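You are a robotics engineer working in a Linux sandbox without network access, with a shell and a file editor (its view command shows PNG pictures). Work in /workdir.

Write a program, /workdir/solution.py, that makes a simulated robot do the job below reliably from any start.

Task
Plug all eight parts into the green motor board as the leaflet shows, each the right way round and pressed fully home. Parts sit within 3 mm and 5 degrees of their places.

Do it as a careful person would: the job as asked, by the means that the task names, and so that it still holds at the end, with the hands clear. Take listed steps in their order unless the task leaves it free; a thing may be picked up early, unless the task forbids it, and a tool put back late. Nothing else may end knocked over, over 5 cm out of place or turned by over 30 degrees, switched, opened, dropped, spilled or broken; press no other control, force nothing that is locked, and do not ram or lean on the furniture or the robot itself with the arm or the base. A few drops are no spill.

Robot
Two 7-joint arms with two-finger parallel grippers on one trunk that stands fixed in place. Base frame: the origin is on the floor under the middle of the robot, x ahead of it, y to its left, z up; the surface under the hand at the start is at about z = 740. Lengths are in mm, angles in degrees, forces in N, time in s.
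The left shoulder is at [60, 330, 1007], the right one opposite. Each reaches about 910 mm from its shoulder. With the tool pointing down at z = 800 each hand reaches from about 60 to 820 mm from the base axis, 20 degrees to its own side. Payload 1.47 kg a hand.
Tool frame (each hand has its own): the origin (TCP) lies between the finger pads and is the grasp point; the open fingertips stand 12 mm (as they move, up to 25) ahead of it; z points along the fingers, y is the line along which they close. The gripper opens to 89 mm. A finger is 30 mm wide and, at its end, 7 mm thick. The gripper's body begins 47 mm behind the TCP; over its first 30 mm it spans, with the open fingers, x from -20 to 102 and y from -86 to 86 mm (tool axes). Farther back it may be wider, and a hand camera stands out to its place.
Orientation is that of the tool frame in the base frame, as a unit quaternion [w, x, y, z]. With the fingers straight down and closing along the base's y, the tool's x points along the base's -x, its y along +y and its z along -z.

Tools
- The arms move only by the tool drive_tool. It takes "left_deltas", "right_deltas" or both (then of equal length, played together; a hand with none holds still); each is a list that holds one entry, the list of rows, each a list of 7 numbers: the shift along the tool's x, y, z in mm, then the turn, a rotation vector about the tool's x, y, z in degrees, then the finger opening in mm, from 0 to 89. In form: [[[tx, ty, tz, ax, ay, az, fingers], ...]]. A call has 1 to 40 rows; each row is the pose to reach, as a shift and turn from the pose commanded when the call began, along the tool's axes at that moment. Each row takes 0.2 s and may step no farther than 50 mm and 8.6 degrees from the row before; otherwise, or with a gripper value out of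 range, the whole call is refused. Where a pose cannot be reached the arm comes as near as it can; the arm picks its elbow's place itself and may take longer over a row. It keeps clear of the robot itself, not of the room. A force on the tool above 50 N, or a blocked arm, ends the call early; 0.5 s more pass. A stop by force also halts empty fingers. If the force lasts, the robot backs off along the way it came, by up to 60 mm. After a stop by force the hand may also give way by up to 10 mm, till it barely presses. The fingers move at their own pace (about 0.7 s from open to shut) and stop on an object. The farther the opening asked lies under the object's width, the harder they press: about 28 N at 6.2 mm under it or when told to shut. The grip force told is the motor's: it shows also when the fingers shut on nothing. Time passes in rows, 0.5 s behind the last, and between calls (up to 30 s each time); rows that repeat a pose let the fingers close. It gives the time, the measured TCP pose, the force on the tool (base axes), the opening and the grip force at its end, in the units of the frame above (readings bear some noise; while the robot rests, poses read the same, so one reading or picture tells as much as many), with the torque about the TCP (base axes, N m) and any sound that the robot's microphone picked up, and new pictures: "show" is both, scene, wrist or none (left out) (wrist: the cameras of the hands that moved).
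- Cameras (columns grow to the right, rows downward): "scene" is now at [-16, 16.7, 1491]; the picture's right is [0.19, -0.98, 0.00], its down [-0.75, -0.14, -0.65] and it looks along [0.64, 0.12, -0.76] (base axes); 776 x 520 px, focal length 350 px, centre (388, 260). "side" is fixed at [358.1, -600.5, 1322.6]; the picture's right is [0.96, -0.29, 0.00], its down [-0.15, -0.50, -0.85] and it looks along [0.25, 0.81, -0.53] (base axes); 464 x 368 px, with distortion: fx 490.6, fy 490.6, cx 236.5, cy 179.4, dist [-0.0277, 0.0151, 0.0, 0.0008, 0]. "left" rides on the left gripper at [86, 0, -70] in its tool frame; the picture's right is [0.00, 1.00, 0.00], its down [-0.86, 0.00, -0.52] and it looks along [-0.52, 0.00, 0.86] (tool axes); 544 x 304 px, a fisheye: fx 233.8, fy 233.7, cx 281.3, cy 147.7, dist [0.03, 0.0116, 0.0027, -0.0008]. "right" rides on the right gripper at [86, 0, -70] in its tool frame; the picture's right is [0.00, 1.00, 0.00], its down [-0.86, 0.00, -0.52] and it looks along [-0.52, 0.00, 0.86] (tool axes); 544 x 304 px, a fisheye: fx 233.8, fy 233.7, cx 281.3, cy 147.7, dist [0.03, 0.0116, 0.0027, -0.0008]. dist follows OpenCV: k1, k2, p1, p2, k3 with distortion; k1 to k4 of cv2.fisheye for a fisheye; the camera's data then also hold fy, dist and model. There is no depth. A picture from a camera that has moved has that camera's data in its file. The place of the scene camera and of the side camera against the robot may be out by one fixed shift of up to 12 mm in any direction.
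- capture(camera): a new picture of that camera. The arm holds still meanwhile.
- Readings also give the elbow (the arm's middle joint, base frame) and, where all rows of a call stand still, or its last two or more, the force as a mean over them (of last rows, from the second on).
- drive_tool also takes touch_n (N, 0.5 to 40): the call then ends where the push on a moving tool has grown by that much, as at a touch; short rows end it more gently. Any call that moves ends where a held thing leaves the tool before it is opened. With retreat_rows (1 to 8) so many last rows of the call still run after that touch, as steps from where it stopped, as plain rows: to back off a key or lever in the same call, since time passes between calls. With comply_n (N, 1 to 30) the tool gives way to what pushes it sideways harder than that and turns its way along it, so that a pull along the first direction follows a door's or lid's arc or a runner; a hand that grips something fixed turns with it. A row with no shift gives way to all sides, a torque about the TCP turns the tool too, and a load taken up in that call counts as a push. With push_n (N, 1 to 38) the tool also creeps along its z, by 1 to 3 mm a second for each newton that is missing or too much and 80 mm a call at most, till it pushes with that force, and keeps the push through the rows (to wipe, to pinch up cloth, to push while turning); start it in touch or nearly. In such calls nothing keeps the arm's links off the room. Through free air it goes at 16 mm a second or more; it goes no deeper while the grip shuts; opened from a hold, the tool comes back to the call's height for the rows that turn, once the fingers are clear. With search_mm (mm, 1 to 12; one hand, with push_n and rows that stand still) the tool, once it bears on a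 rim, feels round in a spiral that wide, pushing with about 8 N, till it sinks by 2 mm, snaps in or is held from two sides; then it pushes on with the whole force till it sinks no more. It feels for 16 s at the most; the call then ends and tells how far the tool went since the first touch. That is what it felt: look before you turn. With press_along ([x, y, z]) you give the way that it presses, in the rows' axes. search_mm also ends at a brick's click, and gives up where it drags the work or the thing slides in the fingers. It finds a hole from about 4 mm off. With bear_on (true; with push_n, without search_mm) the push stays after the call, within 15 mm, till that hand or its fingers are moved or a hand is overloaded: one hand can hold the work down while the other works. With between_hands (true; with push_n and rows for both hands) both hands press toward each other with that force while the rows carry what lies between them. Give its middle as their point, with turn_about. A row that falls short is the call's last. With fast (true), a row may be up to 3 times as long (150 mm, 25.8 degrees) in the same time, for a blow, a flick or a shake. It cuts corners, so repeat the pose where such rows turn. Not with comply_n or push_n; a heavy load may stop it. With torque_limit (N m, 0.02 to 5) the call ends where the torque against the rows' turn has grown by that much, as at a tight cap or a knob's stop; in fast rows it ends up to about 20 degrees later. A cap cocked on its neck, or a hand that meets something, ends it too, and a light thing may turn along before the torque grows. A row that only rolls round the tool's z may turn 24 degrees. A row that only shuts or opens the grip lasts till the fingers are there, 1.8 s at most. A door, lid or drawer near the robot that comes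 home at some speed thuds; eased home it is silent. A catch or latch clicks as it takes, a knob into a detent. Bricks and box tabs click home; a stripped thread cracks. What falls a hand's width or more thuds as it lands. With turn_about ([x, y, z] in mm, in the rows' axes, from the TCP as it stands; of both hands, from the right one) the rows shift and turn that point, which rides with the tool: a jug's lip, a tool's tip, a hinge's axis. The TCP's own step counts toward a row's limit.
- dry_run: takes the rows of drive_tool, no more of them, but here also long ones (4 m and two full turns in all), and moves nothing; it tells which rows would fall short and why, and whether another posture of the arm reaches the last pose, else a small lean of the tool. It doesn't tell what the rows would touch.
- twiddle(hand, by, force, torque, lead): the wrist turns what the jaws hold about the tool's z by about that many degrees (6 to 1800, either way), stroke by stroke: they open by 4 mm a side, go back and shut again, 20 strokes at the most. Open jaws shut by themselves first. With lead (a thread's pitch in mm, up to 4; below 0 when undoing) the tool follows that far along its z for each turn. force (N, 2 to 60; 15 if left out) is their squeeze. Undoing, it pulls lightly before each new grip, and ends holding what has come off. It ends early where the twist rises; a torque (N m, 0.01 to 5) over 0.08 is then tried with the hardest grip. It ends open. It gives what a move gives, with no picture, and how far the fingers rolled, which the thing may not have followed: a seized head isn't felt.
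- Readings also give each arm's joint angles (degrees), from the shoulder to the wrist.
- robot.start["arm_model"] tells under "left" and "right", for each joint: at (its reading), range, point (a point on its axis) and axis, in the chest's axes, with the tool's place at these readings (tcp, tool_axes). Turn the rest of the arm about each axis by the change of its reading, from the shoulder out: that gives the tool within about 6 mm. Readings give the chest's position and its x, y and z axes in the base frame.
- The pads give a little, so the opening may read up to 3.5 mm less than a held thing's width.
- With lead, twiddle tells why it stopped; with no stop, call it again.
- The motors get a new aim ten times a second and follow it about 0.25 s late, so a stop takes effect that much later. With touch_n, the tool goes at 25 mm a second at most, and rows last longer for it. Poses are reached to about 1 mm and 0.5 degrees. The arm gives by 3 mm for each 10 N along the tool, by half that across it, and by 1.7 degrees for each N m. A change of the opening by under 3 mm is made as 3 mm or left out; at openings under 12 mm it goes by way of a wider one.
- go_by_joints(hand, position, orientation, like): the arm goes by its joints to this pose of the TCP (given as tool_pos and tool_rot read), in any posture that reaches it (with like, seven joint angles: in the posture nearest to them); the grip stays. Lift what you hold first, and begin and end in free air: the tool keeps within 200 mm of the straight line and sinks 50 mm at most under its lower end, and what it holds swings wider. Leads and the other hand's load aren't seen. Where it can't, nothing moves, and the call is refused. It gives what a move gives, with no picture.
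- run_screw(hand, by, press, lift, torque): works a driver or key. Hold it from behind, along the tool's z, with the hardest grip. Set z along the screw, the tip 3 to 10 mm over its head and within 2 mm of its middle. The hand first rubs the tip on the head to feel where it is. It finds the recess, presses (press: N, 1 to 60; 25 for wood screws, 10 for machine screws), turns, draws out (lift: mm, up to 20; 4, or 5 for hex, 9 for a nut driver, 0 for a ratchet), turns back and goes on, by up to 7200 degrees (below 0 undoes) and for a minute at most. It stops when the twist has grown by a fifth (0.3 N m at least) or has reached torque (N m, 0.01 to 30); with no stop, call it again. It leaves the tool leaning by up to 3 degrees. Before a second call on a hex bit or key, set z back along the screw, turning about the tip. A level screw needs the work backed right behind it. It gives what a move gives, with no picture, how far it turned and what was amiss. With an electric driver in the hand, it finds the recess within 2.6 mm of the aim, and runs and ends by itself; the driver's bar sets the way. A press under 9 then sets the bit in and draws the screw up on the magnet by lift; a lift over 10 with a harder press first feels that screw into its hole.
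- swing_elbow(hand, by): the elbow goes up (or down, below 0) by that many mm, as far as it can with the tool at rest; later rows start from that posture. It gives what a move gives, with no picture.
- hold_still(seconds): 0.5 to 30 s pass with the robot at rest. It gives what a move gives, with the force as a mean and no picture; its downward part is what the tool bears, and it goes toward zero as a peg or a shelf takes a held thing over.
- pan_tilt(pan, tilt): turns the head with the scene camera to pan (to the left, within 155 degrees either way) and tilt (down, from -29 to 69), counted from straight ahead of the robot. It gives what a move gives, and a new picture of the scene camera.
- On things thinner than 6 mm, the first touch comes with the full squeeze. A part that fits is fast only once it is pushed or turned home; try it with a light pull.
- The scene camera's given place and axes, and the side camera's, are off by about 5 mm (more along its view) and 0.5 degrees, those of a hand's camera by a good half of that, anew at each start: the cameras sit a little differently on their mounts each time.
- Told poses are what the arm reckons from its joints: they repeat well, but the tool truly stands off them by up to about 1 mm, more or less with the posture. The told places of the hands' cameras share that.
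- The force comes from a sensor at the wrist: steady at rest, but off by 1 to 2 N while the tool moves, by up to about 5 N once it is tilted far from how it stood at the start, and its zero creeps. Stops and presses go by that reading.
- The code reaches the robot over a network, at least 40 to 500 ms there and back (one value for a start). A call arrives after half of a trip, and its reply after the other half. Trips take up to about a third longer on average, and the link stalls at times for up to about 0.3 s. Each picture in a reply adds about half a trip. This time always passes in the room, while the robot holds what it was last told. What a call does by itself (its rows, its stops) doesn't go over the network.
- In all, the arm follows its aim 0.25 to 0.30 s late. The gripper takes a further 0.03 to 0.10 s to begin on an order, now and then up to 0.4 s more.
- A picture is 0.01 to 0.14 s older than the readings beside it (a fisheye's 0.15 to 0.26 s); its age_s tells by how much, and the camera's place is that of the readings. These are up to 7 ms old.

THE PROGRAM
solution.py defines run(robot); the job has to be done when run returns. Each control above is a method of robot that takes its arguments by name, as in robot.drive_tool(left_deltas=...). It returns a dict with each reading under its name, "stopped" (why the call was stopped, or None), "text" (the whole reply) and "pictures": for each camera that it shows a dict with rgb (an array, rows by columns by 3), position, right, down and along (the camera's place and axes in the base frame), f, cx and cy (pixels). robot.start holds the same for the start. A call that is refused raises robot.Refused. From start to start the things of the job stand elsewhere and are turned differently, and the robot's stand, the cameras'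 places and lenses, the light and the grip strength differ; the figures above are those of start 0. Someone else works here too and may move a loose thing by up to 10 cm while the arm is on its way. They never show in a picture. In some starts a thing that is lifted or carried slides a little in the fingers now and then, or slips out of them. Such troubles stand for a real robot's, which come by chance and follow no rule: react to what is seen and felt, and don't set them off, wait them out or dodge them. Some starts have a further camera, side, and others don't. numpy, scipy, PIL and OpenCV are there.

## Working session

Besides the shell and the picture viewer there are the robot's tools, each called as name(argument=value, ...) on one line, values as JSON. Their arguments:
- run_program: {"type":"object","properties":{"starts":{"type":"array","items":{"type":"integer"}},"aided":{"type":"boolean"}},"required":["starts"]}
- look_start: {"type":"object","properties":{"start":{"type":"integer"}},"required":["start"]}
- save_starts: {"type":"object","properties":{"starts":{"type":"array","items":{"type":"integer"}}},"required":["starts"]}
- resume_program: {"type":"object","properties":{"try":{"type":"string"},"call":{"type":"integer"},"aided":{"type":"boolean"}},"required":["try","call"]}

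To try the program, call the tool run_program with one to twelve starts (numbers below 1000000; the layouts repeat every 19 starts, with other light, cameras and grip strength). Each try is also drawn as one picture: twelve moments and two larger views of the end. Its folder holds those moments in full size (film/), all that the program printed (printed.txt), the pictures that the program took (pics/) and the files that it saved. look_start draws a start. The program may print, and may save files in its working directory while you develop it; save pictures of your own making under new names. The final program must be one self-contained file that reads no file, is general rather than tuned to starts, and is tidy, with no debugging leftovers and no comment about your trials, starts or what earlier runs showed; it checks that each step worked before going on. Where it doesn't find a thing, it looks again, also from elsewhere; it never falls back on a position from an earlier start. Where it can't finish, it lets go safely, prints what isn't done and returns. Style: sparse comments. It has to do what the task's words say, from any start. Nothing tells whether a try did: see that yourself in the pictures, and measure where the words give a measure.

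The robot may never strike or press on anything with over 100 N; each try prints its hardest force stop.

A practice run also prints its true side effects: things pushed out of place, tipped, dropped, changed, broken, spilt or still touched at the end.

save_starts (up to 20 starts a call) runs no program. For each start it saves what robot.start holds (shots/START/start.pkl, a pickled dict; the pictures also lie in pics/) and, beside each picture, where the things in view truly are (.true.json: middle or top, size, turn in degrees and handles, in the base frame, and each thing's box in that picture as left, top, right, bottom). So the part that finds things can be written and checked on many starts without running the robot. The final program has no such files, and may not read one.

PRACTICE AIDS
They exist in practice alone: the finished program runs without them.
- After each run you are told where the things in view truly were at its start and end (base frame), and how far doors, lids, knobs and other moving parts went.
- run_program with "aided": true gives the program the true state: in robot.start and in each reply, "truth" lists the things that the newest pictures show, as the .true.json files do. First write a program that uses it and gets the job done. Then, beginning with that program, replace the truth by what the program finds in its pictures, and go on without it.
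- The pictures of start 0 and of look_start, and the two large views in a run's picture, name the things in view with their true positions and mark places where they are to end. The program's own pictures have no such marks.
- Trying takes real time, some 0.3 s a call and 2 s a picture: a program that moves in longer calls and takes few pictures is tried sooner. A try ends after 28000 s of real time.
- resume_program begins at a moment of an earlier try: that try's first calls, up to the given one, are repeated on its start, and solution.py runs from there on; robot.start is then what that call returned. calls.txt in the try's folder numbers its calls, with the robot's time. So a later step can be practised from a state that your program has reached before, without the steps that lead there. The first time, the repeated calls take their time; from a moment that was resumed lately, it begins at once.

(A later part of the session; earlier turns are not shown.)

View /workdir/runs/054_start182/film.png

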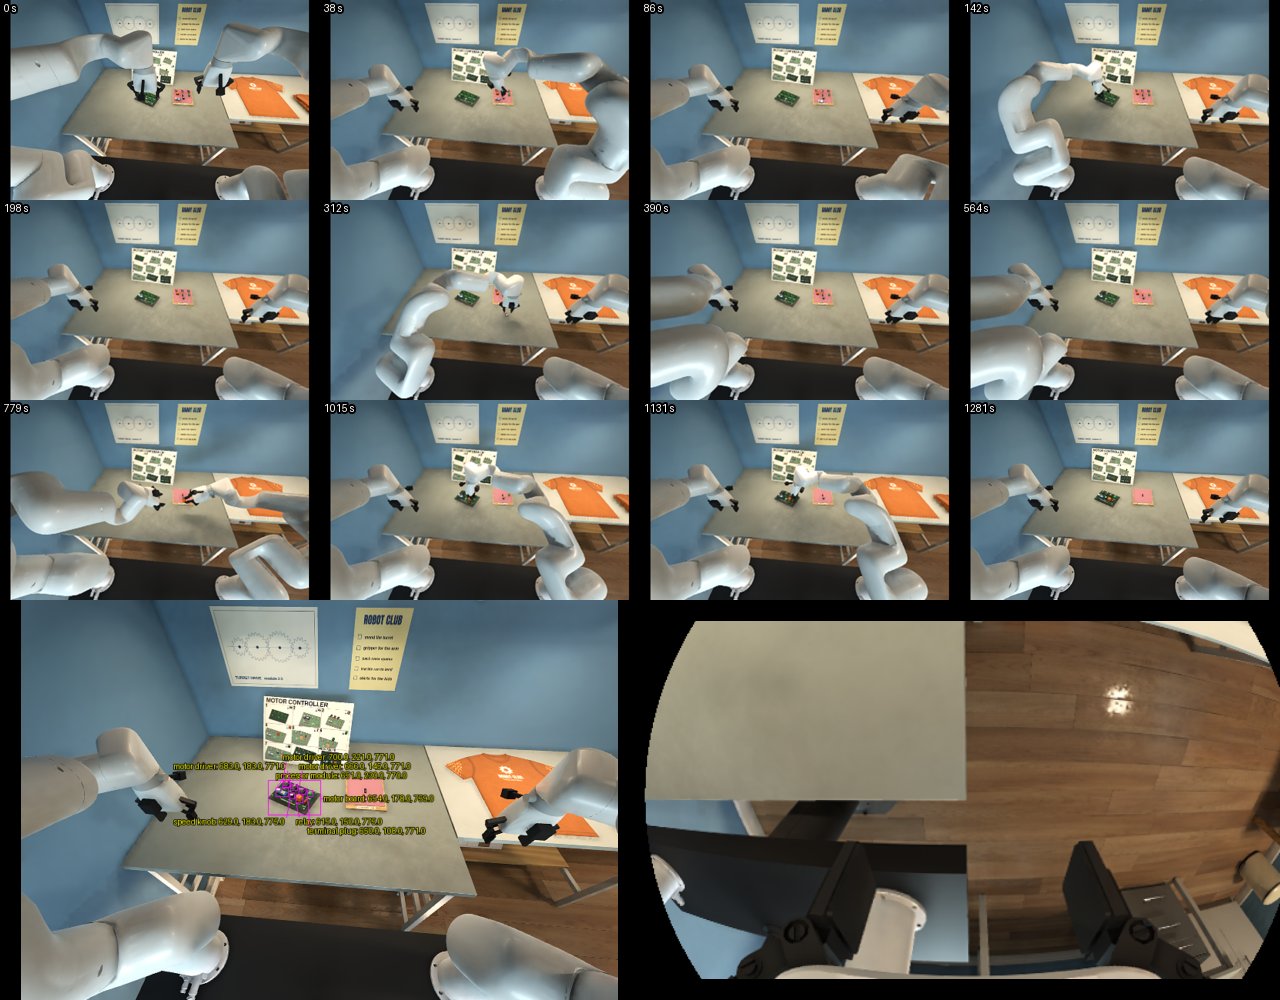

